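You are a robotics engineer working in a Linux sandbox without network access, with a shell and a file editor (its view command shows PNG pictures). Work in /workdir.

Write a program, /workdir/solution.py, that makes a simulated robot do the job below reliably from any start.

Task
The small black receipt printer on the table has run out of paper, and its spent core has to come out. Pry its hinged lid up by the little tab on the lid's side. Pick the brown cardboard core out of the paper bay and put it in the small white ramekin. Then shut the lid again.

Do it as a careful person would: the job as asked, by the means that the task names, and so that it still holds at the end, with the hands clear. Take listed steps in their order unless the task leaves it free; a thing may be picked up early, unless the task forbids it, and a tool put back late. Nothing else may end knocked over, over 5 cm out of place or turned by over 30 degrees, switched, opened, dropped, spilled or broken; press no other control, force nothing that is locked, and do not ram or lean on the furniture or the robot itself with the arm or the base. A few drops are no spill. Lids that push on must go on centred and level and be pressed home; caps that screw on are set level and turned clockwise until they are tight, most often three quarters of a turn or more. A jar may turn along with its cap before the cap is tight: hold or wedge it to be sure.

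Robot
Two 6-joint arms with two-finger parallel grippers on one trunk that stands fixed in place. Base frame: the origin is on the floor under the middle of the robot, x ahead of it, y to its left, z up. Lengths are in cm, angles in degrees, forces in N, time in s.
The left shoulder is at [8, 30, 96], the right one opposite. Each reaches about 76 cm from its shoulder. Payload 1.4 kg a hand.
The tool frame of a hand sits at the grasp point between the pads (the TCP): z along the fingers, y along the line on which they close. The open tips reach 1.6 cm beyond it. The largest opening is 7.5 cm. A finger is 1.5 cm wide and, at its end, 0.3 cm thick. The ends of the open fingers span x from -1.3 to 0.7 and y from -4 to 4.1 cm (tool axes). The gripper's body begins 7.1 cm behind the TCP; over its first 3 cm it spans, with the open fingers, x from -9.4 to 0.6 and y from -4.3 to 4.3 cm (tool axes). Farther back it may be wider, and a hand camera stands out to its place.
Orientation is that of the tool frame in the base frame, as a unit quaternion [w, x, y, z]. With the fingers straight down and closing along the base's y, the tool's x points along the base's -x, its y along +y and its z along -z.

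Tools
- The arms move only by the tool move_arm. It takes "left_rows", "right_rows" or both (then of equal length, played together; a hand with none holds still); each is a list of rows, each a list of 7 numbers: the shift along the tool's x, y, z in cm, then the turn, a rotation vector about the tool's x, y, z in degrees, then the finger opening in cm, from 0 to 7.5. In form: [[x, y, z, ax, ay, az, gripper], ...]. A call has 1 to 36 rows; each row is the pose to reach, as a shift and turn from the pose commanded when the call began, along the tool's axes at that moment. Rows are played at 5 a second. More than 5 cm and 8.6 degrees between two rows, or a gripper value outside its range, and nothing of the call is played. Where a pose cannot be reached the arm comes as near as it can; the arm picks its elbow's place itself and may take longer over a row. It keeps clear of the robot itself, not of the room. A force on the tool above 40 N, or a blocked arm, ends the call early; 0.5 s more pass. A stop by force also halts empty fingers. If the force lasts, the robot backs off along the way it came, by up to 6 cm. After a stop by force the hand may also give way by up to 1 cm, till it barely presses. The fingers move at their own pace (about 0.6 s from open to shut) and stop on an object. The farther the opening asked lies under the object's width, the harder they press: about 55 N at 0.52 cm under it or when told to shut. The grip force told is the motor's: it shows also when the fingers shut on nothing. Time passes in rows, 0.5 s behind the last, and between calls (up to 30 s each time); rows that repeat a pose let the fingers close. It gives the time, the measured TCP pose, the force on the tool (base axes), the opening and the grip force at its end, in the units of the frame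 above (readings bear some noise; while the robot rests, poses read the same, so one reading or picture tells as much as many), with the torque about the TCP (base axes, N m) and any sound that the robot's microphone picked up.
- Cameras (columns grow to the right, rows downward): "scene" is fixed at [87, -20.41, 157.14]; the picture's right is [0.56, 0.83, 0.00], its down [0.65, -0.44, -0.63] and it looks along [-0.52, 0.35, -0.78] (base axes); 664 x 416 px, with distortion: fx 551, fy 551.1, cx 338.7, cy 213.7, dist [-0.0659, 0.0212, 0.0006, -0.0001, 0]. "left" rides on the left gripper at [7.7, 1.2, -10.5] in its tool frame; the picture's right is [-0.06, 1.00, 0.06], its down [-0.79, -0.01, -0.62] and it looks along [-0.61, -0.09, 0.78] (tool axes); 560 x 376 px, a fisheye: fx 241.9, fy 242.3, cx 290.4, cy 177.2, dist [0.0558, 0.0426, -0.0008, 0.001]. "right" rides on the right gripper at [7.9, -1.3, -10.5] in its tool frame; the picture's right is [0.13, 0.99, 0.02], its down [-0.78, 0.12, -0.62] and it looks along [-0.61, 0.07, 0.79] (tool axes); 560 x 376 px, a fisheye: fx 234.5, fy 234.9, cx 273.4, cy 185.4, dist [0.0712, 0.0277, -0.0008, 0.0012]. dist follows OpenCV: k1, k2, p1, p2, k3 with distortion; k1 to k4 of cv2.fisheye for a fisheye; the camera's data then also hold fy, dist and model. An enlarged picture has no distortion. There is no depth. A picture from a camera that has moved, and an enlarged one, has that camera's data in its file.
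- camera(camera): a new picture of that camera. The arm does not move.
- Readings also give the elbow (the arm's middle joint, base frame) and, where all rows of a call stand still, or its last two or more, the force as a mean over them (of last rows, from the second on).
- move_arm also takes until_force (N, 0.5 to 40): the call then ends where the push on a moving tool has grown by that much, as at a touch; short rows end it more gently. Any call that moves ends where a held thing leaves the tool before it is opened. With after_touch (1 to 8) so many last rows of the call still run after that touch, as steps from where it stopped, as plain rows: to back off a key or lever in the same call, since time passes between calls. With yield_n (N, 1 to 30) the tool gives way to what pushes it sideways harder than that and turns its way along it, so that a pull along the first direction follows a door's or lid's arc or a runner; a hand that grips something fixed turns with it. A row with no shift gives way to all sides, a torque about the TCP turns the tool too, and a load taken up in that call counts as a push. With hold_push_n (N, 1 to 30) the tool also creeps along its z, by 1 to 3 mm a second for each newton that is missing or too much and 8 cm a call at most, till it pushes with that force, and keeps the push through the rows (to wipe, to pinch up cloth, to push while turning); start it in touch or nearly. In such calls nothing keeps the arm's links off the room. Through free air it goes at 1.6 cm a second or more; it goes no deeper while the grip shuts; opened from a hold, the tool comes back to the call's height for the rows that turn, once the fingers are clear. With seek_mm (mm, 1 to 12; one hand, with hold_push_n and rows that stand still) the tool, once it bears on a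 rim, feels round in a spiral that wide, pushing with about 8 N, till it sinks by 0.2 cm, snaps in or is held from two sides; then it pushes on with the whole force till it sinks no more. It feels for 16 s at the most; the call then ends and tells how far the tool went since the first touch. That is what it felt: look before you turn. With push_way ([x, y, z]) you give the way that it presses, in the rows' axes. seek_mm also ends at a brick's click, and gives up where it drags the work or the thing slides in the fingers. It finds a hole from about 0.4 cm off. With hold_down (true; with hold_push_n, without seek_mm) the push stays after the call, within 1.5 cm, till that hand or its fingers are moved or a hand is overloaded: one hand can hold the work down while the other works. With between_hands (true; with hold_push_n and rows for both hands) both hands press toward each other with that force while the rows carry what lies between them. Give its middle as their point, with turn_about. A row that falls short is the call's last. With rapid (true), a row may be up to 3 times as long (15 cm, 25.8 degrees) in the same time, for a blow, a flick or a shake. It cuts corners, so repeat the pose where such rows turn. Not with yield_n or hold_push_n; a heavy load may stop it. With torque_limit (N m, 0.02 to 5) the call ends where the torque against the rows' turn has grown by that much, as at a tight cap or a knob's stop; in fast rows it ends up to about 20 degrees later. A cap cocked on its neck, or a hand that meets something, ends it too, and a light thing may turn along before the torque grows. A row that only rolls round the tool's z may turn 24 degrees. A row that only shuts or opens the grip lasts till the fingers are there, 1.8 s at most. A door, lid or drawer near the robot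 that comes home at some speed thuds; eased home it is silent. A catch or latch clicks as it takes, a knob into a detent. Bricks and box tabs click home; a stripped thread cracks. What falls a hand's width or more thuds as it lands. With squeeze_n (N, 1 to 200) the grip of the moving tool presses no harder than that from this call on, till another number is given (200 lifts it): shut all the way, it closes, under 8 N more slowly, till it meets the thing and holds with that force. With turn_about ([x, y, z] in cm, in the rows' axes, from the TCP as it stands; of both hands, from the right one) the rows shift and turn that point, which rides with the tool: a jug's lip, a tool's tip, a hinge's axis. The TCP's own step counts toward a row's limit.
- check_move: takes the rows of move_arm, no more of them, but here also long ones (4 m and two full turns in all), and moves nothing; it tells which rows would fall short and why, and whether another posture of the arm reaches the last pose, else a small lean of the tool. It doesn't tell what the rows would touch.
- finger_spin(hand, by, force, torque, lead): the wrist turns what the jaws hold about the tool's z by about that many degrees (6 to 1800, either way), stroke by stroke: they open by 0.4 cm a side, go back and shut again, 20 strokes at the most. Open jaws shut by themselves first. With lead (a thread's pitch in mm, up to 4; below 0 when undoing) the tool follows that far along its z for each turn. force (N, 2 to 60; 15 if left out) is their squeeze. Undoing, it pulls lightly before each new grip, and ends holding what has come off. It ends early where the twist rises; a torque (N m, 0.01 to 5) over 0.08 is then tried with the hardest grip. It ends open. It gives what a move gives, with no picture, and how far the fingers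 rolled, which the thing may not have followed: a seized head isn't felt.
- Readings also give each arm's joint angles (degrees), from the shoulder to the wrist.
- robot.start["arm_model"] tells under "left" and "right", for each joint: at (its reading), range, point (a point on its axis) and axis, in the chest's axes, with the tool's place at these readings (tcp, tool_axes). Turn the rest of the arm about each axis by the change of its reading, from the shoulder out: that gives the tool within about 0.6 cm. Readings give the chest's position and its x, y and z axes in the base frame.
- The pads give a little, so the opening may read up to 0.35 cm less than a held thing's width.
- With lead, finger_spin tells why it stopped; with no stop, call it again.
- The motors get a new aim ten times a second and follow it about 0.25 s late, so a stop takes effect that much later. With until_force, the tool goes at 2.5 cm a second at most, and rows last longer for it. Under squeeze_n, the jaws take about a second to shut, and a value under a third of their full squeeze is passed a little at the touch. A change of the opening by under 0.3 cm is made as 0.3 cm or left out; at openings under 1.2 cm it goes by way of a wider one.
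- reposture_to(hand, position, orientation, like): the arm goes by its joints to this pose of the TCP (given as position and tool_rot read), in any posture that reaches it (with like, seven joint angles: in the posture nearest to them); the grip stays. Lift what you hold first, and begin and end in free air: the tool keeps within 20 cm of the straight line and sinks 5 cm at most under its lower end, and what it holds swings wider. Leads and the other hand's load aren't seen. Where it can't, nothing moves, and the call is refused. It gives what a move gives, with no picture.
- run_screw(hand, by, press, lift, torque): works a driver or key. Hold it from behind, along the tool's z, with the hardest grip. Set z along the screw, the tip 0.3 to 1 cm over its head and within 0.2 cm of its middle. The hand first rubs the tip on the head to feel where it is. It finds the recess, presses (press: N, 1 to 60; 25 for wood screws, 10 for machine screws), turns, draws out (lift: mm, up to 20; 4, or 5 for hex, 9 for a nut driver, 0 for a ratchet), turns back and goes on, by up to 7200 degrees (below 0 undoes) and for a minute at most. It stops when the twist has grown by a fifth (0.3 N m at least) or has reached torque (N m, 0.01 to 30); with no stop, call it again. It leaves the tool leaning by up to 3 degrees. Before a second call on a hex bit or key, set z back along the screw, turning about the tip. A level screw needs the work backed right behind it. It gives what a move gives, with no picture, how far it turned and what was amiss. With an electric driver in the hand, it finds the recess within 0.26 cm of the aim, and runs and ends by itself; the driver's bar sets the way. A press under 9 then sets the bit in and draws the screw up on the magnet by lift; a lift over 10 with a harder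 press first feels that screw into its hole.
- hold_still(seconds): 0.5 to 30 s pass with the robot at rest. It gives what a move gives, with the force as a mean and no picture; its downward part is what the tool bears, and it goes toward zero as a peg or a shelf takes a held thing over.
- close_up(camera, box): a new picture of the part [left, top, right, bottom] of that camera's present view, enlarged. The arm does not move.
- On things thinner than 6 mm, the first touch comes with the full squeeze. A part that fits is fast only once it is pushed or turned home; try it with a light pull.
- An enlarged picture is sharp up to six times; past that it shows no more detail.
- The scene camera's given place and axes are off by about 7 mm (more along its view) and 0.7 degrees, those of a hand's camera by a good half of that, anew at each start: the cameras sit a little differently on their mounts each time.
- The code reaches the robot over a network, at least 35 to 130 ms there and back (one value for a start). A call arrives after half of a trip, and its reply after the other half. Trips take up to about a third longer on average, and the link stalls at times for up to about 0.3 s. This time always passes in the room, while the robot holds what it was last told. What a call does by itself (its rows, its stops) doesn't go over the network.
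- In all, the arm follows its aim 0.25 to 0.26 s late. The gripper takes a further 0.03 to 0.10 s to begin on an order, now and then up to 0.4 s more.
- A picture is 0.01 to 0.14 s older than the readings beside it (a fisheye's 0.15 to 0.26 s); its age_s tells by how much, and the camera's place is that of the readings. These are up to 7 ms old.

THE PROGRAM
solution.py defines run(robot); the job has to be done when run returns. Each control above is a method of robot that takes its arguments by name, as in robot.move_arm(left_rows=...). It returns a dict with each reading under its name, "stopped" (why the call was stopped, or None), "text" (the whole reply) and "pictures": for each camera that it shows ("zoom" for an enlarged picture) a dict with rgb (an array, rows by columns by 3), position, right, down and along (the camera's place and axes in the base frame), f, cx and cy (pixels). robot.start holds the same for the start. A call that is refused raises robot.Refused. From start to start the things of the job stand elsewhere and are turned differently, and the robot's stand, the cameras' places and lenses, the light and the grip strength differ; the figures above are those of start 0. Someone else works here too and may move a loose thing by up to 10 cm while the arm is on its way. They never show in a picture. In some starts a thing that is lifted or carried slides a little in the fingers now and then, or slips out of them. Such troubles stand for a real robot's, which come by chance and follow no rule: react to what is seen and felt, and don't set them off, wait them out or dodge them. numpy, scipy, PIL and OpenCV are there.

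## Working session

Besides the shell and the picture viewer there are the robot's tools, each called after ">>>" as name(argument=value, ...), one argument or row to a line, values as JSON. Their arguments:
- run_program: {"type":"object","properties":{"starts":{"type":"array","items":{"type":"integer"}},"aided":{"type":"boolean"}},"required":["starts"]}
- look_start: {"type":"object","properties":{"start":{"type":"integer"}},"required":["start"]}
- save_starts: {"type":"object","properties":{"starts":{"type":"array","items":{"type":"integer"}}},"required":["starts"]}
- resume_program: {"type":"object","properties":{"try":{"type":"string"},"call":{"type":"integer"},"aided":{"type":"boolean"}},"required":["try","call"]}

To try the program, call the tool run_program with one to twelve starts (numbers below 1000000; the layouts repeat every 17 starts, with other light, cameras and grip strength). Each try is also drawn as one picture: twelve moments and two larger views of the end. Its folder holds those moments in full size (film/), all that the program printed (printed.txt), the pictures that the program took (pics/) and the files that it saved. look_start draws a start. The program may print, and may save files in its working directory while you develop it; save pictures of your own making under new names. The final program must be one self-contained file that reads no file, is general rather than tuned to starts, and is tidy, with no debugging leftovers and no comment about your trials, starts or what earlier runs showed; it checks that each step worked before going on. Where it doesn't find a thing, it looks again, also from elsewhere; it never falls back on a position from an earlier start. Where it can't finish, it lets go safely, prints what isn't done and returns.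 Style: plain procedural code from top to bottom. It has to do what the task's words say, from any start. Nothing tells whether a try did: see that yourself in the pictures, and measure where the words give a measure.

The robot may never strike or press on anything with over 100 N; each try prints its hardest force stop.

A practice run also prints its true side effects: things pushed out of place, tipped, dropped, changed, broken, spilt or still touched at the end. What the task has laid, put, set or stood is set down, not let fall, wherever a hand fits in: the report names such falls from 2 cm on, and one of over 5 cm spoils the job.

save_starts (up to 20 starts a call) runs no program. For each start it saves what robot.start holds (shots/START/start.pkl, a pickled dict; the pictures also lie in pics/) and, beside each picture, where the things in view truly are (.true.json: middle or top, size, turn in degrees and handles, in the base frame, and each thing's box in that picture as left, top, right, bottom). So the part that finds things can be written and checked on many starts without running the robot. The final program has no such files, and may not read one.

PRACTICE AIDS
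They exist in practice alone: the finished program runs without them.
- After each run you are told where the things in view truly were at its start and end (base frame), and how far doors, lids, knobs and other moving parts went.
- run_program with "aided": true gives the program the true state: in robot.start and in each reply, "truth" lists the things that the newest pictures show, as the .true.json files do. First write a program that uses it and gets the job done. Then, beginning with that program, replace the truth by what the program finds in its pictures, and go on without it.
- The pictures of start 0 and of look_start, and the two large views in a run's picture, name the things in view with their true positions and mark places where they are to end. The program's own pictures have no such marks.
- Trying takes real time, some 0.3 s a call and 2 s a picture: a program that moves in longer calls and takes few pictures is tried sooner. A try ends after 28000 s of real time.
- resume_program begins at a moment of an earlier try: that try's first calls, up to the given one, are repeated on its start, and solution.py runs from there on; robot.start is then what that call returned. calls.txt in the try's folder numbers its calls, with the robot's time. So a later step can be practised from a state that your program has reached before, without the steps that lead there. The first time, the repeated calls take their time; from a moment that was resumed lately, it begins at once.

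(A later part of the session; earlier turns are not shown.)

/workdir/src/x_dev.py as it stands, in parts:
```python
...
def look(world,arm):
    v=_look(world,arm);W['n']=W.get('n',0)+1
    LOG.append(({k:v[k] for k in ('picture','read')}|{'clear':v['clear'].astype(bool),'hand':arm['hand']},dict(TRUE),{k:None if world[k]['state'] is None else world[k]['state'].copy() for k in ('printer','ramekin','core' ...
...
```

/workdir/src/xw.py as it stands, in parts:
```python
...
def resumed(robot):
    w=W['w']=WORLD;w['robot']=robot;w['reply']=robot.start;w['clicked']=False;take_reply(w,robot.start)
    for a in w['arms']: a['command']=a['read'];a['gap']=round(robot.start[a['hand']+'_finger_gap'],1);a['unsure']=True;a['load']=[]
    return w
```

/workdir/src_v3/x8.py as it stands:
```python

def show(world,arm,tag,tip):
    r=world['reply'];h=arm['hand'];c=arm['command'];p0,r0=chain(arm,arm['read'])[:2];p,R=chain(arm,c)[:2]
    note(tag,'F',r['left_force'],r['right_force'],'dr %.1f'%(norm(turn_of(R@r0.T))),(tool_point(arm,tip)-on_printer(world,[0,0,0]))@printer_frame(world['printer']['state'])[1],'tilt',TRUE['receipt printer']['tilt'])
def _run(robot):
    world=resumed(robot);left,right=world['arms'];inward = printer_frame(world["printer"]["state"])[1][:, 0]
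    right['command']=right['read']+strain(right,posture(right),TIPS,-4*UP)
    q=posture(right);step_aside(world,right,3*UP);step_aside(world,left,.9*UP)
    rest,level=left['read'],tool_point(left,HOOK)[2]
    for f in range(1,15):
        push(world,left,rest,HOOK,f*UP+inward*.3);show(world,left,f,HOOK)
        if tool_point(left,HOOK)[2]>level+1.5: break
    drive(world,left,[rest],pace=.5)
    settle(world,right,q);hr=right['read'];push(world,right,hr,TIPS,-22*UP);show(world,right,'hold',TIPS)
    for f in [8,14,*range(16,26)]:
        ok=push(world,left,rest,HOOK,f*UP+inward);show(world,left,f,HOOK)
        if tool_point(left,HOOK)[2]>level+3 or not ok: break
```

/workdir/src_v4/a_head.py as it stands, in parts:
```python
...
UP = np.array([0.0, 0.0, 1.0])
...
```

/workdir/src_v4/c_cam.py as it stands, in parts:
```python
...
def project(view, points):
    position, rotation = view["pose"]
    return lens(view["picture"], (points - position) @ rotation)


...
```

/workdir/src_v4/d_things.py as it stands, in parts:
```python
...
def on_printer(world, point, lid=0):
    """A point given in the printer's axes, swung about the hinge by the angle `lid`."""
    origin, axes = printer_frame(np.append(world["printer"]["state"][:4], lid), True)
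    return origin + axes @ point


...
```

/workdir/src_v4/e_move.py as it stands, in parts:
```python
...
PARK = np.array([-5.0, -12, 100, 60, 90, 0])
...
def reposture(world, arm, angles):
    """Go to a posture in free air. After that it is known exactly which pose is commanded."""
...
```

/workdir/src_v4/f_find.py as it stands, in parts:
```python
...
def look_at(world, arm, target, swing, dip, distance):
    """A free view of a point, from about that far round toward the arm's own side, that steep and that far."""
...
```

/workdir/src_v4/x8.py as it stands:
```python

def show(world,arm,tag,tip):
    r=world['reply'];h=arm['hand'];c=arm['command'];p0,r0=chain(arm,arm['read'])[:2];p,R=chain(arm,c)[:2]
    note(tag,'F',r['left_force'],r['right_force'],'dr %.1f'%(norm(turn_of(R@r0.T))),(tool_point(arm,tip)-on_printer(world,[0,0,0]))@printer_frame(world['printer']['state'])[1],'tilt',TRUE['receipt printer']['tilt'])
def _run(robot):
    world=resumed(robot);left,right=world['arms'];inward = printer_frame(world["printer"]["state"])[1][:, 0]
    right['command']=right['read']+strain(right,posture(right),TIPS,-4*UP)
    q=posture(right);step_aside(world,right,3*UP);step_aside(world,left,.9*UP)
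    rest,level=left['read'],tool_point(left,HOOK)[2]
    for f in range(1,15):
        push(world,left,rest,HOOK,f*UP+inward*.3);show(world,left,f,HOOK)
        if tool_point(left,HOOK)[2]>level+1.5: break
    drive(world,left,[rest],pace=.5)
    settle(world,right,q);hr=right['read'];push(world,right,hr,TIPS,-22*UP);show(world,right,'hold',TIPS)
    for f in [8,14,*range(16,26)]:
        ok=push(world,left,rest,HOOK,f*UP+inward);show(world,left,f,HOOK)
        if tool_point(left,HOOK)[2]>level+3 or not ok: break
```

```bash
cd /workdir && cat src/g_job.py; cat src/x_dev.py; cat sm.sh nt.sh
```

```text
# ---------------------------------------------------------------- opening the lid

HOOK = np.array([0.5, 3.78, 1.45])       # the corner of an open finger that goes under the tab
TIPS = np.array([0.3, 0.0, 1.6])         # the fingertips of a nearly shut hand
GRIP = np.array([-0.2, 0.0, 0.95])       # where the core's axis passes between the pads
NARROW = 1.5                             # finger opening for pressing
AROUND = 4.4                             # finger opening round the core
CARRY = 14                               # height of the carried core above the table
HARDEST = 26                             # N, for prying and pressing


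def pressing_ways(arm, point):
    """Tool rotations for leaning on a point from above, with their costs."""
    ways = combine(range(-45, 46, 15), range(25, 86, 10), range(-90, 91, 45))
    return aim(ways + [bearing(point - arm["points"][0]), 0, 0]), (((ways - [0, 75, 0]) / [90, 40, 200]) ** 2).sum(1)


def plan_prying(world):
    """Postures of the left hand beside and under the tab, and of the right hand above and on the front block."""
    left, right = world["arms"]
    ways = combine(range(15, 86, 5), range(0, 26, 5), [-90])
    stages = [stage(on_printer(world, [-10, -2.5, 9.9]), HOOK, WIDE),
              stage(on_printer(world, [-6.3, -0.3, 9.9]), HOOK, WIDE, lift=HARDEST)]
    costs = (((ways - [45, 0, -90]) / 30) ** 2).sum(1)
    prying, = best_plan([plan(world, left, aim(ways + [world["printer"]["state"][3], 0, 0]), costs, stages)],
                        "reach the tab")
    left["sweep"] = prying[1] + np.linspace(0, strain(left, prying[1], HOOK, HARDEST * UP), 5)
    plans = []
    for x, cost in ((-3, 0), (-1.5, 0.7), (0.5, 2)):
        spot = on_printer(world, [x, -6.2, BLOCKS[0, 1, 2] + 0.7])
        stages = [stage(spot + 4 * UP, TIPS, NARROW), stage(spot, TIPS, NARROW, 15),
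                  stage(spot, TIPS, NARROW, 40, -HARDEST)]
        rotations, costs = pressing_ways(right, spot)
        plans.append(plan(world, right, rotations, costs + cost, stages))
    left["sweep"] = []
    holding, = best_plan(plans, "hold the printer down")
    return prying, holding


def force_catch(world, inward):
    """Hold the printer down with the right hand and lift the tab with the left, harder and harder, till it gives."""
    left, right = world["arms"]
    holder_rest, hold = right["read"], min(utmost(right, posture(right), TIPS), HARDEST)
    push(world, right, holder_rest, TIPS, -4 * UP)
    step_aside(world, left, 0.9 * UP)
    rest, level, held = left["read"], tool_point(left, HOOK)[2], False
    for force in range(2, HARDEST + 1, 2):
        if not held and tool_point(right, TIPS)[2] > level - 1:
            push(world, right, holder_rest, TIPS, -hold * UP)
        if tool_point(right, TIPS)[2] < level - 1 or tool_point(left, HOOK)[2] > level + 3:
            break
        held = push(world, left, rest, HOOK, force * UP + inward)
        world["catch"] = force
        note("pry", force, (tool_point(left, HOOK) - on_printer(world, [0, 0, 0])) @ printer_frame(world["printer"]["state"])[1])
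    note("pried", world["catch"], hold, tool_point(left, HOOK)[2] - level, tool_point(right, TIPS)[2] - level)
    if tool_point(left, HOOK)[2] < level + 3:
        drive(world, left, [rest], pace=2)
    step_aside(world, left, -5 * inward)
    drive(world, right, [holder_rest], pace=2)


def pry_lid(world):
    """Free the lid from its catch."""
    left, right = world["arms"]
    prying, holding = plan_prying(world)
    if not (travel(world, left, prying[0], WIDE) and travel(world, right, holding[0], NARROW)):
        return
    if has_moved(world, world["arms"], world["printer"]):
        return
    if settle(world, left, prying[1]) and settle(world, right, holding[1]):
        force_catch(world, printer_frame(world["printer"]["state"])[1][:, 0])
    else:
        go(world, left, prying[0], pace=1)
    go(world, right, holding[0])


def plan_swinging(world):
    """Postures of the left hand beside and under the tab, along the lid's arc and away from it."""
    yaw, lid = world["printer"]["state"][3:]
    ways = combine(range(20, 111, 5), range(-20, 21, 10), (-90, -75))
    path = [(-9.5, 9.8, lid), (-6.4, 9.8, lid), *[(-6.4, 10.9, a) for a in np.linspace(lid, 91, 6)], (-10, 8, 91)]
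    stages = [stage(on_printer(world, [x, -0.5, z], angle), HOOK, WIDE, angle) for x, z, angle in path]
    costs = (((ways - [50, 0, -90]) / [40, 25, 40]) ** 2).sum(1)
    return best_plan([plan(world, world["left"], aim(ways + [yaw, 0, 0]), costs, stages, 25)], "swing the lid up")[0]


def swing_lid(world):
    """Bring the freed lid upright by its tab."""
    arm, postures = world["left"], plan_swinging(world)
    if travel(world, arm, postures[0], WIDE) and not has_moved(world, [world["right"]], world["printer"]):
        go(world, arm, postures[2:] if settle(world, arm, postures[1]) else postures[0], pace=1)


def clear_hands(world):
    for arm in world["arms"]:
        park(world, arm)


def open_lid(world):
    for attempt in range(8):
        lid = world["printer"]["state"][4]
        if lid > 84 - attempt:
            return
        if lid < 5:
            pry_lid(world)
        else:
            swing_lid(world)
        clear_hands(world)
        inspect(world)
    raise GiveUp("the lid does not come up")


# ---------------------------------------------------------------- moving the core

def ways_round(axis, slant, skew=0):
    """Tool rotations all round the core's axis, with the fingers at a slant to it and closing across it, or askew."""
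    rounds = turn(combine([0], [0], range(0, 360, 8))) @ turn([skew, 0, 0]) @ aim([0, 90 - slant, 0])
    return aim_along(axis) @ rounds


def descent(arm, points, high, above):
    """Stages that bring the grip down to a point. Higher up the arm reaches less far, so they curve toward it."""
    back = unit((arm["points"][0] - points) * [1, 1, 0])
    return [stage(points + rise * UP + rise ** 2 / 40 * back, GRIP, AROUND) for rise in (high, above, 0)]


def plan_setting(world, arm, slant, grip_height):
    """Postures high above, just above and in the ramekin. The core is to stand, or else to lean on the rim."""
    length, radius = world["core"]["size"]
    floor = world["ramekin"]["state"][:3] + FLOOR * UP
    best = HOPELESS, None
    for elevation, cost in ((90, 0), (85, 1), (80, 2.5), (70, 4), (55, 5), (40, 6)):
        if cost < best[0]:
            axes = aim(combine(range(0, 360, 45) if elevation < 90 else [0], [-elevation], [0]))[:, :, 2]
            rotations = np.concatenate([ways_round(unit(axis), slant) for axis in axes])
            feet = floor - length / 2 * axes * [1, 1, 0] + radius * norm(axes[0, :2]) * UP
            points = np.repeat(feet + grip_height * axes, len(rotations) // len(axes), 0)
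            stages = descent(arm, points, CARRY - FLOOR, 5.5)
            best = min(best, plan(world, arm, rotations, cost, stages), key=first)
    return best


def core_balls(world, slant, grip_height):
    """Balls that cover the held core, in tool axes."""
    length, radius = world["core"]["size"]
    axis = UP @ aim([0, 90 - slant, 0])
    return [(*GRIP + (level - grip_height) * axis, radius, 0.5) for level in np.linspace(radius, length - radius, 6)]


def plan_taking(world):
    """The hand and the grip that do best both for taking the core and for setting it down, and the postures."""
    state, length = world["core"]["state"], world["core"]["size"][0]
    ends, slants, depths = [(state[:3], unit(state[3:6]))], (35, 40, 45, 28, 20, 10, 0, 49), (2.8, 1.8, 1.2)
    if state[5] < 0.8 * length:
        ends.append((state[:3] + state[3:6], -unit(state[3:6])))
        slants, depths = range(-105, 106, 15), (length / 2, 1.8)
    high = max(world["printer"]["state"][2] + CARRY - state[2], 9)
    plans = [(HOPELESS,)]
    for skew, depth, slant, (foot, axis), arm in itertools.product((0, -20, 20), depths, slants, ends, world["arms"]):
        rotations, cost = ways_round(axis, slant, skew), abs(skew) / 10 + 0.5 * (depth < 2) + 1.5 * (depth < 1.5)
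        rotations = rotations[(rotations[:, 2, 2] < -0.6) & (np.abs(rotations[:, 2, 1]) < 0.4)]
        if len(rotations) and cost < plans[-1][0]:
            cost, postures = plan(world, arm, rotations, cost, descent(arm, foot + (length - depth) * axis, high, 8.5))
            if cost < plans[-1][0]:
                cost += plan_setting(world, arm, slant, length - depth)[0]
            if cost < plans[-1][0]:
                plans.append((cost, arm, slant, length - depth, postures))
    return best_plan(plans, "take the core")


def holds_core(world, arm):
    return arm["gap"] == 0 and world["reply"][arm["hand"] + "_finger_gap"] > 1.2


def release(world, arm, postures):
    """Lower the core through the postures of a descent till it rests, open the fingers and draw back."""
    high, above, below = postures
    go(world, arm, above, pace=1.5)
    settle(world, arm, below)
    note("set", tool_point(arm, GRIP) - chain(arm, below)[0] - chain(arm, below)[1] @ GRIP)
    push(world, arm, arm["read"], GRIP, -0.7 * UP)
    note("rest", tool_point(arm, GRIP) - chain(arm, below)[0] - chain(arm, below)[1] @ GRIP)
    drive(world, arm, [arm["read"]], gap=AROUND, dwell=3)
    arm["load"] = []
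    go(world, arm, [above, high], pace=1.5)


def set_core_down(world, arm, slant, grip_height):
    """Carry the core to the ramekin, looking whether that is still there, and set it on its floor."""
    for _ in range(4):
        postures, = best_plan([plan_setting(world, arm, slant, grip_height)], "set the core down")
        arrived = travel(world, arm, postures[0], pace=2) and holds_core(world, arm) and settle(world, arm, postures[1])
        if not holds_core(world, arm):
            return
        if arrived and not has_moved(world, world["arms"], world["ramekin"]):
            release(world, arm, postures)
            return
        go(world, arm, postures[0], pace=2, dwell=1)
        views = [look(world, arm)]
        for vantage in FROM_SIDE[::-1]:
            views.append(look_at(world, other_arm(world, arm), world["ramekin"]["state"][:3] + 4 * UP, *vantage))
            if locate_ramekin(world, views):
                break
    raise GiveUp("the ramekin cannot be reached")


def carry_core(world):
    """Take the core and bring it to the ramekin. Returns where it is likely to be after that."""
    core = world["core"]
    core["size"] = norm(core["state"][3:6]), core["state"][6]
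    top = core["state"][:3] + core["state"][3:6]
    arm, slant, grip_height, postures = plan_taking(world)
    note("take", arm["hand"], slant, core["size"][0] - grip_height, postures[2], doubt(arm, postures))
    arrived = travel(world, arm, postures[0], AROUND) and settle(world, arm, postures[1])
    offset = core_offset(world, arm) if arrived else None
    if offset is not None:
        postures = arm["taken at"] = shifted(arm, postures, offset)
        if go(world, arm, postures[1], pace=1) and settle(world, arm, postures[2]):
            drive(world, arm, [arm["command"]], gap=0, dwell=6, squeeze_n=8)
            note("grip", world["reply"][arm["hand"] + "_finger_gap"], world["reply"][arm["hand"] + "_finger_force"])
    if not holds_core(world, arm):
        drive(world, arm, [arm["command"]], gap=AROUND, dwell=2)
        go(world, arm, postures[1::-1], pace=1.5)
        return top
    core["state"], arm["load"] = None, core_balls(world, slant, grip_height)
    go(world, arm, postures[1::-1], pace=1.5)
    if holds_core(world, arm):
        set_core_down(world, arm, slant, grip_height)
    arm["load"] = []
    return np.append(tool_point(arm, GRIP)[:2], top[2])


def core_in_ramekin(world):
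    core, ramekin = world["core"]["state"], world["ramekin"]["state"]
    lowest = core[2] + min(core[5], 0)
    return norm(core[:2] + core[3:5] / 2 - ramekin[:2]) < ramekin[6] - 1 and lowest < ramekin[2] + ramekin[5] - 1


def move_core(world):
    find_core(world, on_printer(world, [0, 3, 10.5]))
    for _ in range(6):
        place = carry_core(world)
        clear_hands(world)
        find_core(world, place)
        if core_in_ramekin(world):
            return
    raise GiveUp("the core does not get into the ramekin")


# ---------------------------------------------------------------- shutting the lid

def plan_shutting(world):
    """Postures that hook the fingers over the lid's free edge, draw it down and end on top of it, and their arm."""
    lid = min(world["printer"]["state"][4] + 4, LID_STOP)
    ways = combine(range(-30, 31, 15), range(15, 71, 5), (-25, 0, 25))
    costs = (((ways - [0, 60, 0]) / [90, 25, 40]) ** 2).sum(1)
    plans = []
    for arm in world["arms"]:
        spot = [-2.5 * SIDE[arm["hand"]], -0.8, 11.9]
        arc = [on_printer(world, spot, angle) for angle in np.linspace(lid + 8, 0, 2 + int(lid / 18))]
        stages = [stage(arc[0] + 3.5 * UP, TIPS, NARROW)] + [stage(point, TIPS, NARROW, 0) for point in arc[:-1]]
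        stages.append(stage(arc[-1], TIPS, NARROW, 0, -HARDEST))
        plans.append((*plan(world, arm, aim(ways + [bearing(arc[0] - arm["points"][0]), 0, 0]), costs, stages, 25), arm))
    return best_plan(plans, "shut the lid")


def press_lid(world, arm, hardest):
    """Lean on the lowered lid, harder and harder, till its catch clicks."""
    rest = arm["command"]
    for force in (4, *np.linspace(min(world["catch"] + 2, hardest - 6), hardest, 4)):
        pushed = push(world, arm, rest, TIPS, -force * UP)
        note("down", force, tool_point(arm, TIPS) - on_printer(world, [0, 0, 0]))
        if world["clicked"] or not pushed or abs((tool_point(arm, TIPS) - on_printer(world, BLOCKS[2, 1]))[2]) > 2:
            break
    drive(world, arm, [rest], pace=2)


def shut_lid(world):
    world["clicked"] = False
    for attempt in range(6):
        postures, arm = plan_shutting(world)
        note("shut", arm["hand"], postures[1], postures[-1], doubt(arm, postures))
        if travel(world, arm, postures[0], NARROW) and not has_moved(world, [other_arm(world, arm)], world["printer"]):
            if go(world, arm, postures[1:], pace=1):
                press_lid(world, arm, HARDEST + 2 * attempt)
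            step_aside(world, arm, 5 * UP)
        clear_hands(world)
        inspect(world)
        if world["printer"]["state"][4] < (4 if world["clicked"] else 1.2 if attempt > 1 else -np.inf):
            return
    raise GiveUp("the lid does not stay shut")


# ---------------------------------------------------------------- the job

def make_world(robot):
    """All that is known of the robot and the things. tint weighs the colours so that a thing stands out."""
    trunk = {"tilt": np.zeros(3)}
    world = {hand: read_arm(robot.start, hand, trunk) for hand in HANDS}
    world.update(robot=robot, reply=robot.start, trunk=trunk, arms=[world[hand] for hand in HANDS], catch=12, clicked=False,
                 printer={"state": None, "tint": (-0.33, -0.33, -0.33), "glare": 0.8},
                 ramekin={"state": None, "tint": (0.33, 0.33, 0.33), "glare": 0.3, "taper": 0.9, "lip": 0.4, "side points": 4},
                 core={"state": None, "tint": (1.3, 0, -0.8), "glare": 0, "taper": 1, "lip": 0.48, "size": (7.7, 1.1), "side points": 16})
    return world


def let_go(world):
    """Put the core back where it was taken, if a hand still holds it, and draw both hands clear."""
    for arm in world["arms"]:
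        with contextlib.suppress(GiveUp, world["robot"].Refused):
            if holds_core(world, arm):
                travel(world, arm, arm["taken at"][0], pace=2)
                release(world, arm, arm["taken at"])
            if world["printer"]["state"] is not None:
                park(world, arm)


def run(robot):
    world = make_world(robot)
    steps = [(find_things, "find the printer and the ramekin"), (open_lid, "open the lid"),
             (move_core, "put the core in the ramekin"), (shut_lid, "shut the lid")]
    for number, (step, _) in enumerate(steps):
        try:
            step(world)
        except (GiveUp, robot.Refused) as trouble:
            let_go(world)
            print(f"Stopped: {trouble}. Not done: " + ", ".join(words for _, words in steps[number:]) + ".")
            return
    print("Done: the core is in the ramekin and the lid is shut.")


# ---- development only
import pickle,time,os
np.set_printoptions(precision=2,suppress=True,linewidth=200)
W={};LOG=[];TRUE={};T0=time.process_time()
def _truth(r):
    for t in r.get('truth',[]) if isinstance(r.get('truth'),list) else []: TRUE[t['name']]=t
def _ts():
    p=TRUE.get('receipt printer',{});c=TRUE.get('spent roll core',{})
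    return 'P%s %s L%s R%s C%s %s'%(p.get('centre'),p.get('yaw'),TRUE.get('receipt printer lid',{}).get('now'),TRUE.get('ramekin',{}).get('centre'),c.get('centre'),c.get('tilt')) if TRUE else ''
def note(*a):
    s=' '.join('%.2f'%x if isinstance(x,float) else str(x) for x in a)
    if 'w' not in W: return print('   ',s) if os.environ.get('NOTE') else None
    open('notes.txt','a').write('%5.1f c%d v%d cpu%3.0f %s | %s\n'%(W['w']['reply']['clock'],W.get('n',0),len(LOG),time.process_time()-T0,s,_ts()))
_mw=make_world
def make_world(robot):
    W['w']=_mw(robot);_truth(robot.start);return W['w']
_tr=take_reply
def take_reply(world,reply):
    _tr(world,reply);_truth(reply);W['n']=W.get('n',0)+1
    ex=[l for l in reply['text'].split('\n') if not l.startswith(('left_','right_','clock','chest','truth','stops so far','stopped in')) and 'allow a turn' not in l]
    if ex or reply['stopped']: note('!!',reply['stopped'],ex)
_look=look
def look(world,arm):
    v=_look(world,arm);W['n']=W.get('n',0)+1
    LOG.append(({k:v[k] for k in ('picture','read')}|{'clear':v['clear'].astype(bool),'hand':arm['hand']},dict(TRUE),{k:None if world[k]['state'] is None else world[k]['state'].copy() for k in ('printer','ramekin','core')}));return v
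_drive=drive;DR=[]
def drive(world,arm,commands,**k):
    r=_drive(world,arm,commands,**k);DR.append((W['n'],world['reply']['clock'],arm['hand'],arm['command'].copy(),arm['read'].copy(),world['reply'][arm['hand']+'_finger_gap'],TRUE.get('spent roll core')));world['DR']=DR;return r
_settle=settle
def settle(world,arm,angles):
    n=len(DR);r=_settle(world,arm,angles);world.setdefault('ST',[]).append((n,len(DR),angles-misreading(arm,angles)));return r
_run=run
def run(robot):
    try: _run(robot)
    finally:
        w=W['w'];note('end',w['left']['offset'],w['right']['offset'])
        pickle.dump(({k:v for k,v in w.items() if k!='robot'},LOG),open('log.pkl','wb'))
# sh sm.sh run : anomalies only
python3 - $1 <<'P'
import glob,sys,re
for d in sorted(glob.glob('/workdir/runs/%s*'%sys.argv[1])):
    o=[]
    for l in open(d+'/notes.txt'):
        a,_,t=l.partition(' | ');a=re.sub(r'\[ ','[',re.sub(' +',' ',re.sub(r'^.*?cpu *\d+ ','',a)));c=re.search(r'c\d+',l)[0];k=a.split()[0];f=re.findall(r'-?\d+\.?\d*',a);L=re.search(r' L(\S+)',t);L=L[1] if L else ''
        tilt=t.split()[-1] if t.strip() else ''
        if k=='pried': o.append('pried %s L%s'%(f[0],L))
        if k=='settle' and float(f[0])>.6 or k=='!!' and 'click' not in a: o.append(c+' '+a[:70]+(t[t.find(' C'):-1] if k=='!!' else ''))
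        if k=='moved?' and float(f[0])<max(.1,.85*float(f[1])): o.append(c+' '+a)
        if k=='printer' and float(f[0])<.25: o.append(c+' printer '+f[0])
        if k=='take': o.append(' '.join(a.split()[:4]))
        if k=='grip': o.append(a)
        if k=='rest': o.append('rest tilt '+tilt)
        if k=='down': o.append('down '+f[0])
        if k=='end': o.append('end %s tilt %s'%(c,tilt))
    print(d[-12:],'; '.join(o))
P
# sh nt.sh run [pattern] : short notes
for d in runs/$1*; do echo "== $d"; grep -E "${2:-.}" $d/notes.txt | sed -E 's/ +/ /g; s/\[ /[/g; s/, /,/g; s/ cpu ?[0-9]+//' | cut -c1-${3:-210}; cat $d/printed.txt; done
```

```bash
cd /workdir && cat src/x8.py; cat emb.py; cat dev.py; cat t35.py; cat t37.py; sh nt.sh 021_start210 'take|settle|grip|offset' 220
```

```text
def zoom(robot,p,half):
    pic=robot.camera(camera='scene')['pictures']['scene']
    d=np.array(p)-pic['position'];z=d@pic['along']
    u,v=pic['cx']+pic['f']*(d@pic['right'])/z, pic['cy']+pic['f']*(d@pic['down'])/z;w=half*pic['f']/z
    return robot.close_up(camera='scene',box=[float(x) for x in (u-1.6*w,v-w,u+1.6*w,v+w)])['pictures']['zoom']['rgb']
def _run(robot):
    world=resumed(robot);left,right=world['arms'];T=on_printer(world,[2,0,10])
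    cv2.imwrite('z0.png',zoom(robot,T,12)[...,::-1])
    reposture(world,left,PARK);g=globals();g['park']=lambda *a:0
    for k,(v,t) in enumerate((((-35,25,26),[4,-2,11]),((40,25,26),[0,3,13]),((0,60,26),[2,3,11]))):
        view=look_at(world,left,on_printer(world,t),*v);u=np.clip(project(view,T+2*UP),[135,90],[425,286])
        cv2.imwrite('z%d.png'%(k+1),robot.close_up(camera='left',box=[*map(float,u-[135,90]),*map(float,u+[135,90])])['pictures']['zoom']['rgb'][...,::-1])
    cv2.imwrite('z4.png',look(world,right)['picture']['rgb'][...,::-1])
# python3 emb.py run viewindex > src/xw.py : embed a logged world
from dev import *
import base64,zlib
w,L=pickle.load(open(f'runs/{sys.argv[1]}/log.pkl','rb'))
for k,s in L[int(sys.argv[2])][2].items(): w[k]['state']=s
w.pop('reply')
print('import base64,zlib\nWORLD=pickle.loads(zlib.decompress(base64.b64decode(%r)))'%base64.b64encode(zlib.compress(pickle.dumps(w))))
print('''def resumed(robot):
    w=W['w']=WORLD;w['robot']=robot;w['reply']=robot.start;w['clicked']=False;take_reply(w,robot.start)
    for a in w['arms']: a['command']=a['read'];a['gap']=round(robot.start[a['hand']+'_finger_gap'],1);a['unsure']=True;a['load']=[]
    return w
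''')
import pickle,sys,time,glob,os
from tr import *
from mont import mont
for f in sorted(glob.glob('/workdir/src/[a-w]_*.py')): exec(compile(open(f).read(),f,'exec'))
np.set_printoptions(precision=2,suppress=True,linewidth=220)
def note(*a):
    if os.environ.get('NOTE'): print('   ',' '.join('%.2f'%x if isinstance(x,float) else str(x) for x in a))
class Rob: pass
def tstate(i):
    t=truth(i if i<35 or i in(37,41) else i%17);p=t['receipt printer'];r=t['ramekin']
    return np.array(p['centre'][:2]+[p['foot_top_z'][0],p['yaw'],0.]),np.array(r['centre'][:2]+[r['foot_top_z'][0],0,0,r['size'][2],r['size'][0]/2])
def fakeworld(i):
    r=Rob();r.start=start(i);w=make_world(r);w['printer']['state'],w['ramekin']['state']=tstate(i)
    for h in HANDS: w[h]['read']=PARK.copy()
    return w
def hd(arm,q,yaw=0):
    r=chain(arm,q)[1];return (round(bearing(r[:,2])-yaw),round(np.degrees(np.arcsin(-r[2,2]))),round(np.degrees(np.arctan2(r[2,1],-r[2,0]))))
def draw(w,v,things,z=2,reach=None,gamma=.7,crop=None):
    im=(255*(v['picture']['rgb']/255.)**gamma*(.6+.4*v['clear'][...,None])).astype(np.uint8)
    im=cv2.resize(im,None,fx=z,fy=z,interpolation=cv2.INTER_CUBIC);A=[]
    for t in things:
        if t['state'] is None: continue
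        _,P,N=trace(w,v,t)
        for p in project(v,P): cv2.circle(im,tuple(np.round((p+.5)*z-.5).astype(int).tolist()),1,(0,255,0),-1);A.append(p)
        if reach:
            for p in edge_term(w,v,t,reach)[1][4]: cv2.circle(im,tuple(np.round((p+.5)*z-.5).astype(int).tolist()),1,(255,0,0),-1)
    if crop and A:
        c=(np.min(A,0)+np.max(A,0))/2*z
        im=cv2.getRectSubPix(im,crop,tuple(np.round(c)+.5))
    return im
def loadlog(d):
    w,L=pickle.load(open(f'runs/{d}/log.pkl','rb'));V=[]
    r=Rob();r.start=start(0);w0=make_world(r)
    for k in ('ramekin','core'): w[k].update({a:b for a,b in w0[k].items() if a!='state'})
    if 'trunk' not in w:
        w['trunk']=w['left']['trunk']=w['right']['trunk']={'tilt':np.zeros(3)}
        for v,_,_ in L: a=w[v['hand']];v['read']=v['read']+(misreading(a,v['read'])-a['offset'])*[0,8/14,0,0,.5,0]
    for v,tru,st in L:
        v.update(arm=w[v['hand']],play=np.zeros(6),clear=v['clear'].astype(np.float32),tone=cv2.GaussianBlur(v['picture']['rgb']+np.float32(25),(0,0),.7),true=tru,states=st)
        v['pose']=camera_pose(v);V.append(v)
    return w,V
def setstate(w,v):
    for k,s in v['states'].items(): w[k]['state']=None if s is None else s.copy()
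def truestates(w,v):
    t=v['true'];p=t['receipt printer'];r=t['ramekin']
    w['printer']['state']=np.array(p['centre'][:2]+[p['centre'][2]-5.92,p['yaw'],t['receipt printer lid']['now']])
    w['ramekin']['state']=np.array(r['centre'][:2]+[r['foot_top_z'][0],0,0,r['size'][2],r['size'][0]/2])
    c=t.get('spent roll core')
    if c: w['core']['state']=np.array(c['centre'][:2]+[c['foot_top_z'][0],0,0,c['size'][2],c['size'][0]/2])
def recal(w,V):
    "repeat find_things on the logged survey"
    g=globals();w['trunk']['tilt']=np.zeros(3);w['printer'].update({'state':None,'height spread':2})
    for a in w['arms']: a.update(offset=np.zeros(6),base=np.zeros(3),mount=np.zeros(6))
    for v in V: v['play']=np.zeros(6);v['pose']=camera_pose(v)
    keep=g['survey'],g['reposture'];g['survey']=lambda w,t:V[1:8]+V[9:16];g['reposture']=lambda *a:0
    find_things(w);g['survey'],g['reposture']=keep
    for v in V: v['pose']=camera_pose(v)
from t27 import *
def rcore(w,kind,g):
    L=w['len'];o,ax=printer_frame(w['printer']['state'])
    while 1:
        h=g.uniform(0,360);el=90 if kind=='stand' else g.uniform(35,65) if kind=='lean' else 0;a=aim([h,-el,0])[:,2]
        if kind=='table':
            m=np.array([g.uniform(-22,-7),g.uniform(-14,10),1.1]);E=np.linspace(m-L/2*a,m+L/2*a,9)
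            if E[:,0].max()<-7.4 and norm((E@ax.T+o-w['ramekin']['state'][:3])[:,:2]).min()>5: f=E[0];break
        else:
            f=np.array([g.normal(0,2.5),g.normal(2,2.5),1+1.1*norm(a[:2])]);E=np.array([f,f+L*a]);d=box_distance(E*[1,1,0]+[0,0,9],*BAY)
            if d.max()<-(1.1 if kind=='stand' else .7) and (kind!='lean' or d[1]>-.95): break
    w['core'].update(state=np.array([*(o+ax@f),*(L*ax@a),1.1]),size=(L,1.1));return (f+L/2*a).round(1),round(h),round(el)
if __name__=='__main__':
  for kind in sys.argv[2:]:
    g=np.random.default_rng(1);n=0
    for i in range(int(sys.argv[1])):
        w=rworld(i%17,i//17);w['printer']['state'][4]=93;d=rcore(w,kind,g);t=time.time()
        try: a,s,gh,p=plan_taking(w);n+=1;r='%s %d d%.1f room %.1f'%(a['hand'][0],s,w['len']-gh,room_to_things(w,a,p[2],AROUND,None,chain(a,p[2])[0]))+str(hd(a,p[2],w['printer']['state'][3]))
        except GiveUp: r='--'
        print(kind,i,*d,r,'%.0fs'%(time.time()-t),flush=True)
    print(kind,n)
from dev import *
M=[]
for d in sorted(glob.glob('runs/%s*'%sys.argv[1])):
    w,L=pickle.load(open(f'{d}/log.pkl','rb'));DR=w['DR']
    for a,b,t in w['ST']:
        arm=w[DR[a][2]];e=[chain(arm,x[4])[0]-chain(arm,t)[0] for x in DR[a:b]]
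        if not(b<len(DR) and DR[b-1][5]>4 and DR[b][5]<2.5 and DR[b][2]==DR[a][2]): M.append(norm(e[0]));continue
        st=[s for _,_,s in L if s['core'] is not None][0];w['printer']['state']=s=st['printer'];q=DR[b-1][4]+misreading(arm,DR[b-1][4]);arm['load']=[]
        C,R,_=arm_balls(arm,q,4.4);p,r=chain(arm,q)[:2];D=[]
        for k,((lo,hi),ro) in enumerate(zip(BLOCKS,ROUNDING/2)):
            o,ax=printer_frame(s,k>=2);lc=(C-o)@ax;tb=box_distance(lc,lo+ro,hi-ro)-ro;tw=-box_distance(lc,*BAY) if k==1 else 0
            D.append(np.where(tw>0,np.hypot(np.maximum(tb,0),tw),tb)-R)
        D=np.array(D);o,ax=printer_frame(s)
        print(d[-3:],arm['hand'][0],hd(arm,q,s[3]),'e',(e[0]@r)[0].round(2),(e[-1]@r)[0].round(2),'tcp',((p-o)@ax).round(1),*['%s %.1f/%d'%(n,D[:,i:j].min(),D[:,i:j].min(1).argmin()) for n,i,j in(('fing',0,72),('body',72,88),('brk',91,95),('cam',95,97))],'edge in tool',((o+ax@[0,-3.42,11.68]-p)@r).round(1),((o+ax@[0,-9,11.68]-p)@r).round(1))
print(np.sort(M))
== runs/021_start210
 66.1 c40 v18 settle left 0.13 [0.07 0.1 0.04] | P[57.2,-12.9,81.1] -94.0 L-0.0 R[57.5,-0.4,77.2] C[60.2,-13.1,80.4] 0
 70.1 c44 v18 settle right 0.05 [0.03 0.03 -0.04] | P[57.2,-12.9,81.1] -94.0 L-0.0 R[57.5,-0.4,77.2] C[60.2,-13.1,80.4] 0
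115.4 c67 v21 settle left 0.14 [-0.07 0.08 0.08] | P[57.2,-12.9,81.1] -94.0 L40.7 R[57.5,-0.4,77.2] C[60.2,-13.1,80.3] 0
157.6 c81 v25 take right 35 2.80 [12.72 55.99 62.65 33.73 68.47 -34.13] [2.39 2.32 1.95] | P[57.2,-12.9,81.1] -94.0 L92.6 R[57.5,-0.4,77.2] C[60.2,-13.1,80.3] 0
167.9 c87 v25 settle right 0.18 [0.11 -0.01 0.22] | P[57.2,-12.9,81.1] -94.0 L92.6 R[57.5,-0.4,77.2] C[60.2,-13.1,80.3] 0
167.9 c88 v26 offset 0.48 [-0.27 0.14 -0.08] | P[57.2,-12.9,81.1] -94.0 L92.6 R[57.5,-0.4,77.2] C[60.2,-13.1,80.3] 0
174.8 c94 v26 settle right 0.85 [0.65 0.02 0.49] | P[57.2,-12.9,81.1] -94.0 L92.6 R[57.5,-0.4,77.2] C[60.2,-13.1,80.4] 0
178.5 c95 v26 grip 2.07 7.50 | P[57.2,-12.9,81.1] -94.0 L92.6 R[57.5,-0.4,77.2] C[60.3,-13.2,80.4] 1
189.8 c102 v26 settle right 0.19 [-0.04 -0.03 -0.12] | P[57.2,-12.9,81.1] -94.0 L92.6 R[57.5,-0.4,77.2] C[57.2,-1.0,84.7] 2
196.2 c110 v28 settle right 0.75 [0.41 0.16 0.61] | P[57.2,-12.9,81.1] -94.0 L92.6 R[57.5,-0.4,77.2] C[58.2,-0.4,79.9] 4
Done: the core is in the ramekin and the lid is shut.
```

```bash
cd /workdir && cat > src/x8.py <<'E'
def zoom(robot,p,half):
    pic=robot.camera(camera='scene')['pictures']['scene']
    d=np.array(p)-pic['position'];z=d@pic['along']
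    u,v=pic['cx']+pic['f']*(d@pic['right'])/z, pic['cy']+pic['f']*(d@pic['down'])/z;w=half*pic['f']/z
    u=np.clip(u,1.6*w+1,663-1.6*w);v=np.clip(v,w+1,415-w)
    return robot.close_up(camera='scene',box=[int(x) for x in (u-1.6*w,v-w,u+1.6*w,v+w)])['pictures']['zoom']['rgb']
def _run(robot):
    world=resumed(robot);left,right=world['arms'];T=on_printer(world,[2,0,10])
    cv2.imwrite('z0.png',zoom(robot,T,12)[...,::-1])
    reposture(world,left,PARK);g=globals();g['park']=lambda *a:0
    for k,(v,t) in enumerate((((-35,25,26),[4,-2,11]),((40,25,26),[0,3,13]),((0,60,26),[2,3,11]))):
        view=look_at(world,left,on_printer(world,t),*v);u=np.clip(project(view,T+2*UP),[136,91],[424,285])
        cv2.imwrite('z%d.png'%(k+1),robot.close_up(camera='left',box=[*map(int,u-[135,90]),*map(int,u+[135,90])])['pictures']['zoom']['rgb'][...,::-1])
    cv2.imwrite('z4.png',look(world,right)['picture']['rgb'][...,::-1])
E
python3 emb.py 021_start210 25 > src/xw.py; sh mk.sh src/x_dev.py src/xw.py src/x8.py; tail -5 runs/021_start210/calls.txt | cut -c1-200; ls runs | tail -4; cat mont.py
```

```text
131 247.9 s camera
132 251.9 s move_arm
133 254.8 s move_arm
134 254.9 s camera
135 257.8 s move_arm
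021_start210
021_start211
021_start212
022_start210
import sys,numpy as np
from PIL import Image,ImageDraw
def mont(files,out,cols=3,gamma=1.0,size=None):
    ims=[Image.open(f).convert('RGB') if isinstance(f,str) else Image.fromarray(f) for f in files]
    if size: ims=[i.resize((size,int(i.height*size/i.width))) for i in ims]
    w=max(i.width for i in ims);h=max(i.height for i in ims)
    rows=(len(ims)+cols-1)//cols
    W=Image.new('RGB',(w*cols,h*rows))
    for j,im in enumerate(ims):
        if gamma!=1: im=Image.fromarray((255*(np.array(im)/255.)**gamma).astype(np.uint8))
        if isinstance(files[j],str): ImageDraw.Draw(im).text((2,2),'/'.join(files[j].split('/')[-3::2]),fill=(255,255,0))
        W.paste(im,(w*(j%cols),h*(j//cols)))
    W.save(out)
if __name__=='__main__':
    mont(sys.argv[5:],sys.argv[1],int(sys.argv[2]),float(sys.argv[3]),int(sys.argv[4]))
```

>>> resume_program(
  try="021_start210",
  call=94,
  aided=true,
)

```text
start 210: the program ran to its end; ended at 191 s after 14 calls; force stops 0; side effects: printer is still touched; picture: runs/023_start210/film.png
truly, at the start (base frame, cm): receipt printer lid middle [60.4, -13.1, 86.2], turned to -0.0 degrees (shut 0.0, open 95.0); spent roll core middle [60.2, -13.1, 80.4], turned 176.0 degrees; ramekin middle [57.5, -0.4, 77.2], turned -11.0 degrees; napkin middle [40.9, 21.9, 75.2], its own corners [[47.4, 31.4, 75.2], [36.6, 32.3, 75.2], [34.7, 12.7, 75.2], [45.5, 11.7, 75.2]], 100% lying open; receipt printer feed button middle [48.0, -12.3, 82.1], slid to -0.0 (shut 0.0, open 0.2); receipt printer middle [57.2, -12.9, 81.1], turned -94.0 degrees; receipt printer cord middle [65.2, -22.5, 76.9]; receipt printer plug middle [67.2, -28.6, 77.4], turned 174.0 degrees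; fork middle [69.2, -27.8, 75.4], turned -4.0 degrees; napkin middle [70.4, -27.5, 75.2], its own corners [[63.9, -36.9, 75.2], [74.7, -37.9, 75.2], [76.6, -18.2, 75.2], [65.8, -17.3, 75.2]], 100% lying open
truly, at the end (base frame, cm): receipt printer lid middle [67.4, -13.6, 91.4], turned to 92.7 degrees (shut 0.0, open 95.0); spent roll core middle [60.2, -13.1, 80.4], turned 176.0 degrees; ramekin middle [57.5, -0.4, 77.2], turned -11.0 degrees; receipt printer middle [57.2, -12.9, 81.1], turned -94.0 degrees; receipt printer feed button middle [48.0, -12.3, 82.1], slid to -0.0 (shut 0.0, open 0.2); receipt printer cord middle [65.2, -22.5, 76.9]; receipt printer plug middle [67.2, -28.6, 77.4], turned 174.0 degrees; fork middle [69.2, -27.8, 75.4], turned -4.0 degrees; napkin middle [70.4, -27.5, 75.2], its own corners [[63.9, -36.9, 75.2], [74.7, -37.9, 75.2], [76.6, -18.2, 75.2], [65.8, -17.3, 75.2]], 100% lying open; table lantern middle [83.0, -9.7, 81.8], turned 176.0 degrees; napkin middle [40.9, 21.9, 75.2], its own corners [[47.4, 31.4, 75.2], [36.6, 32.3, 75.2], [34.7, 12.7, 75.2], [45.5, 11.7, 75.2]], 100% lying open; napkin middle [92.5, 14.9, 75.2], its own corners [[99.1, 24.3, 75.2], [88.3, 25.3, 75.2], [86.3, 5.6, 75.2], [97.1, 4.6, 75.2]], 100% lying open; water glass middle [103.8, -21.1, 80.1], turned 176.0 degrees
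truly, parts that move: receipt printer lid turns from 0 (shut) to 95 (open) degrees: -0 at the start, -0 to 92.7 on the way, 92.7 at the end; receipt printer feed button slides from 0 (shut) to 2 (open) mm: -0 at the start, -0 to -0 on the way, -0 at the end
```

```bash
cd /workdir && ls runs/023_start210; python3 mont.py v/m.png 2 0.55 760 runs/023_start210/z[0-3].png
```

```text
calls.txt
film
film.png
log.pkl
notes.txt
pics
printed.txt
solution.py
z0.png
z1.png
z2.png
z3.png
z4.png
```

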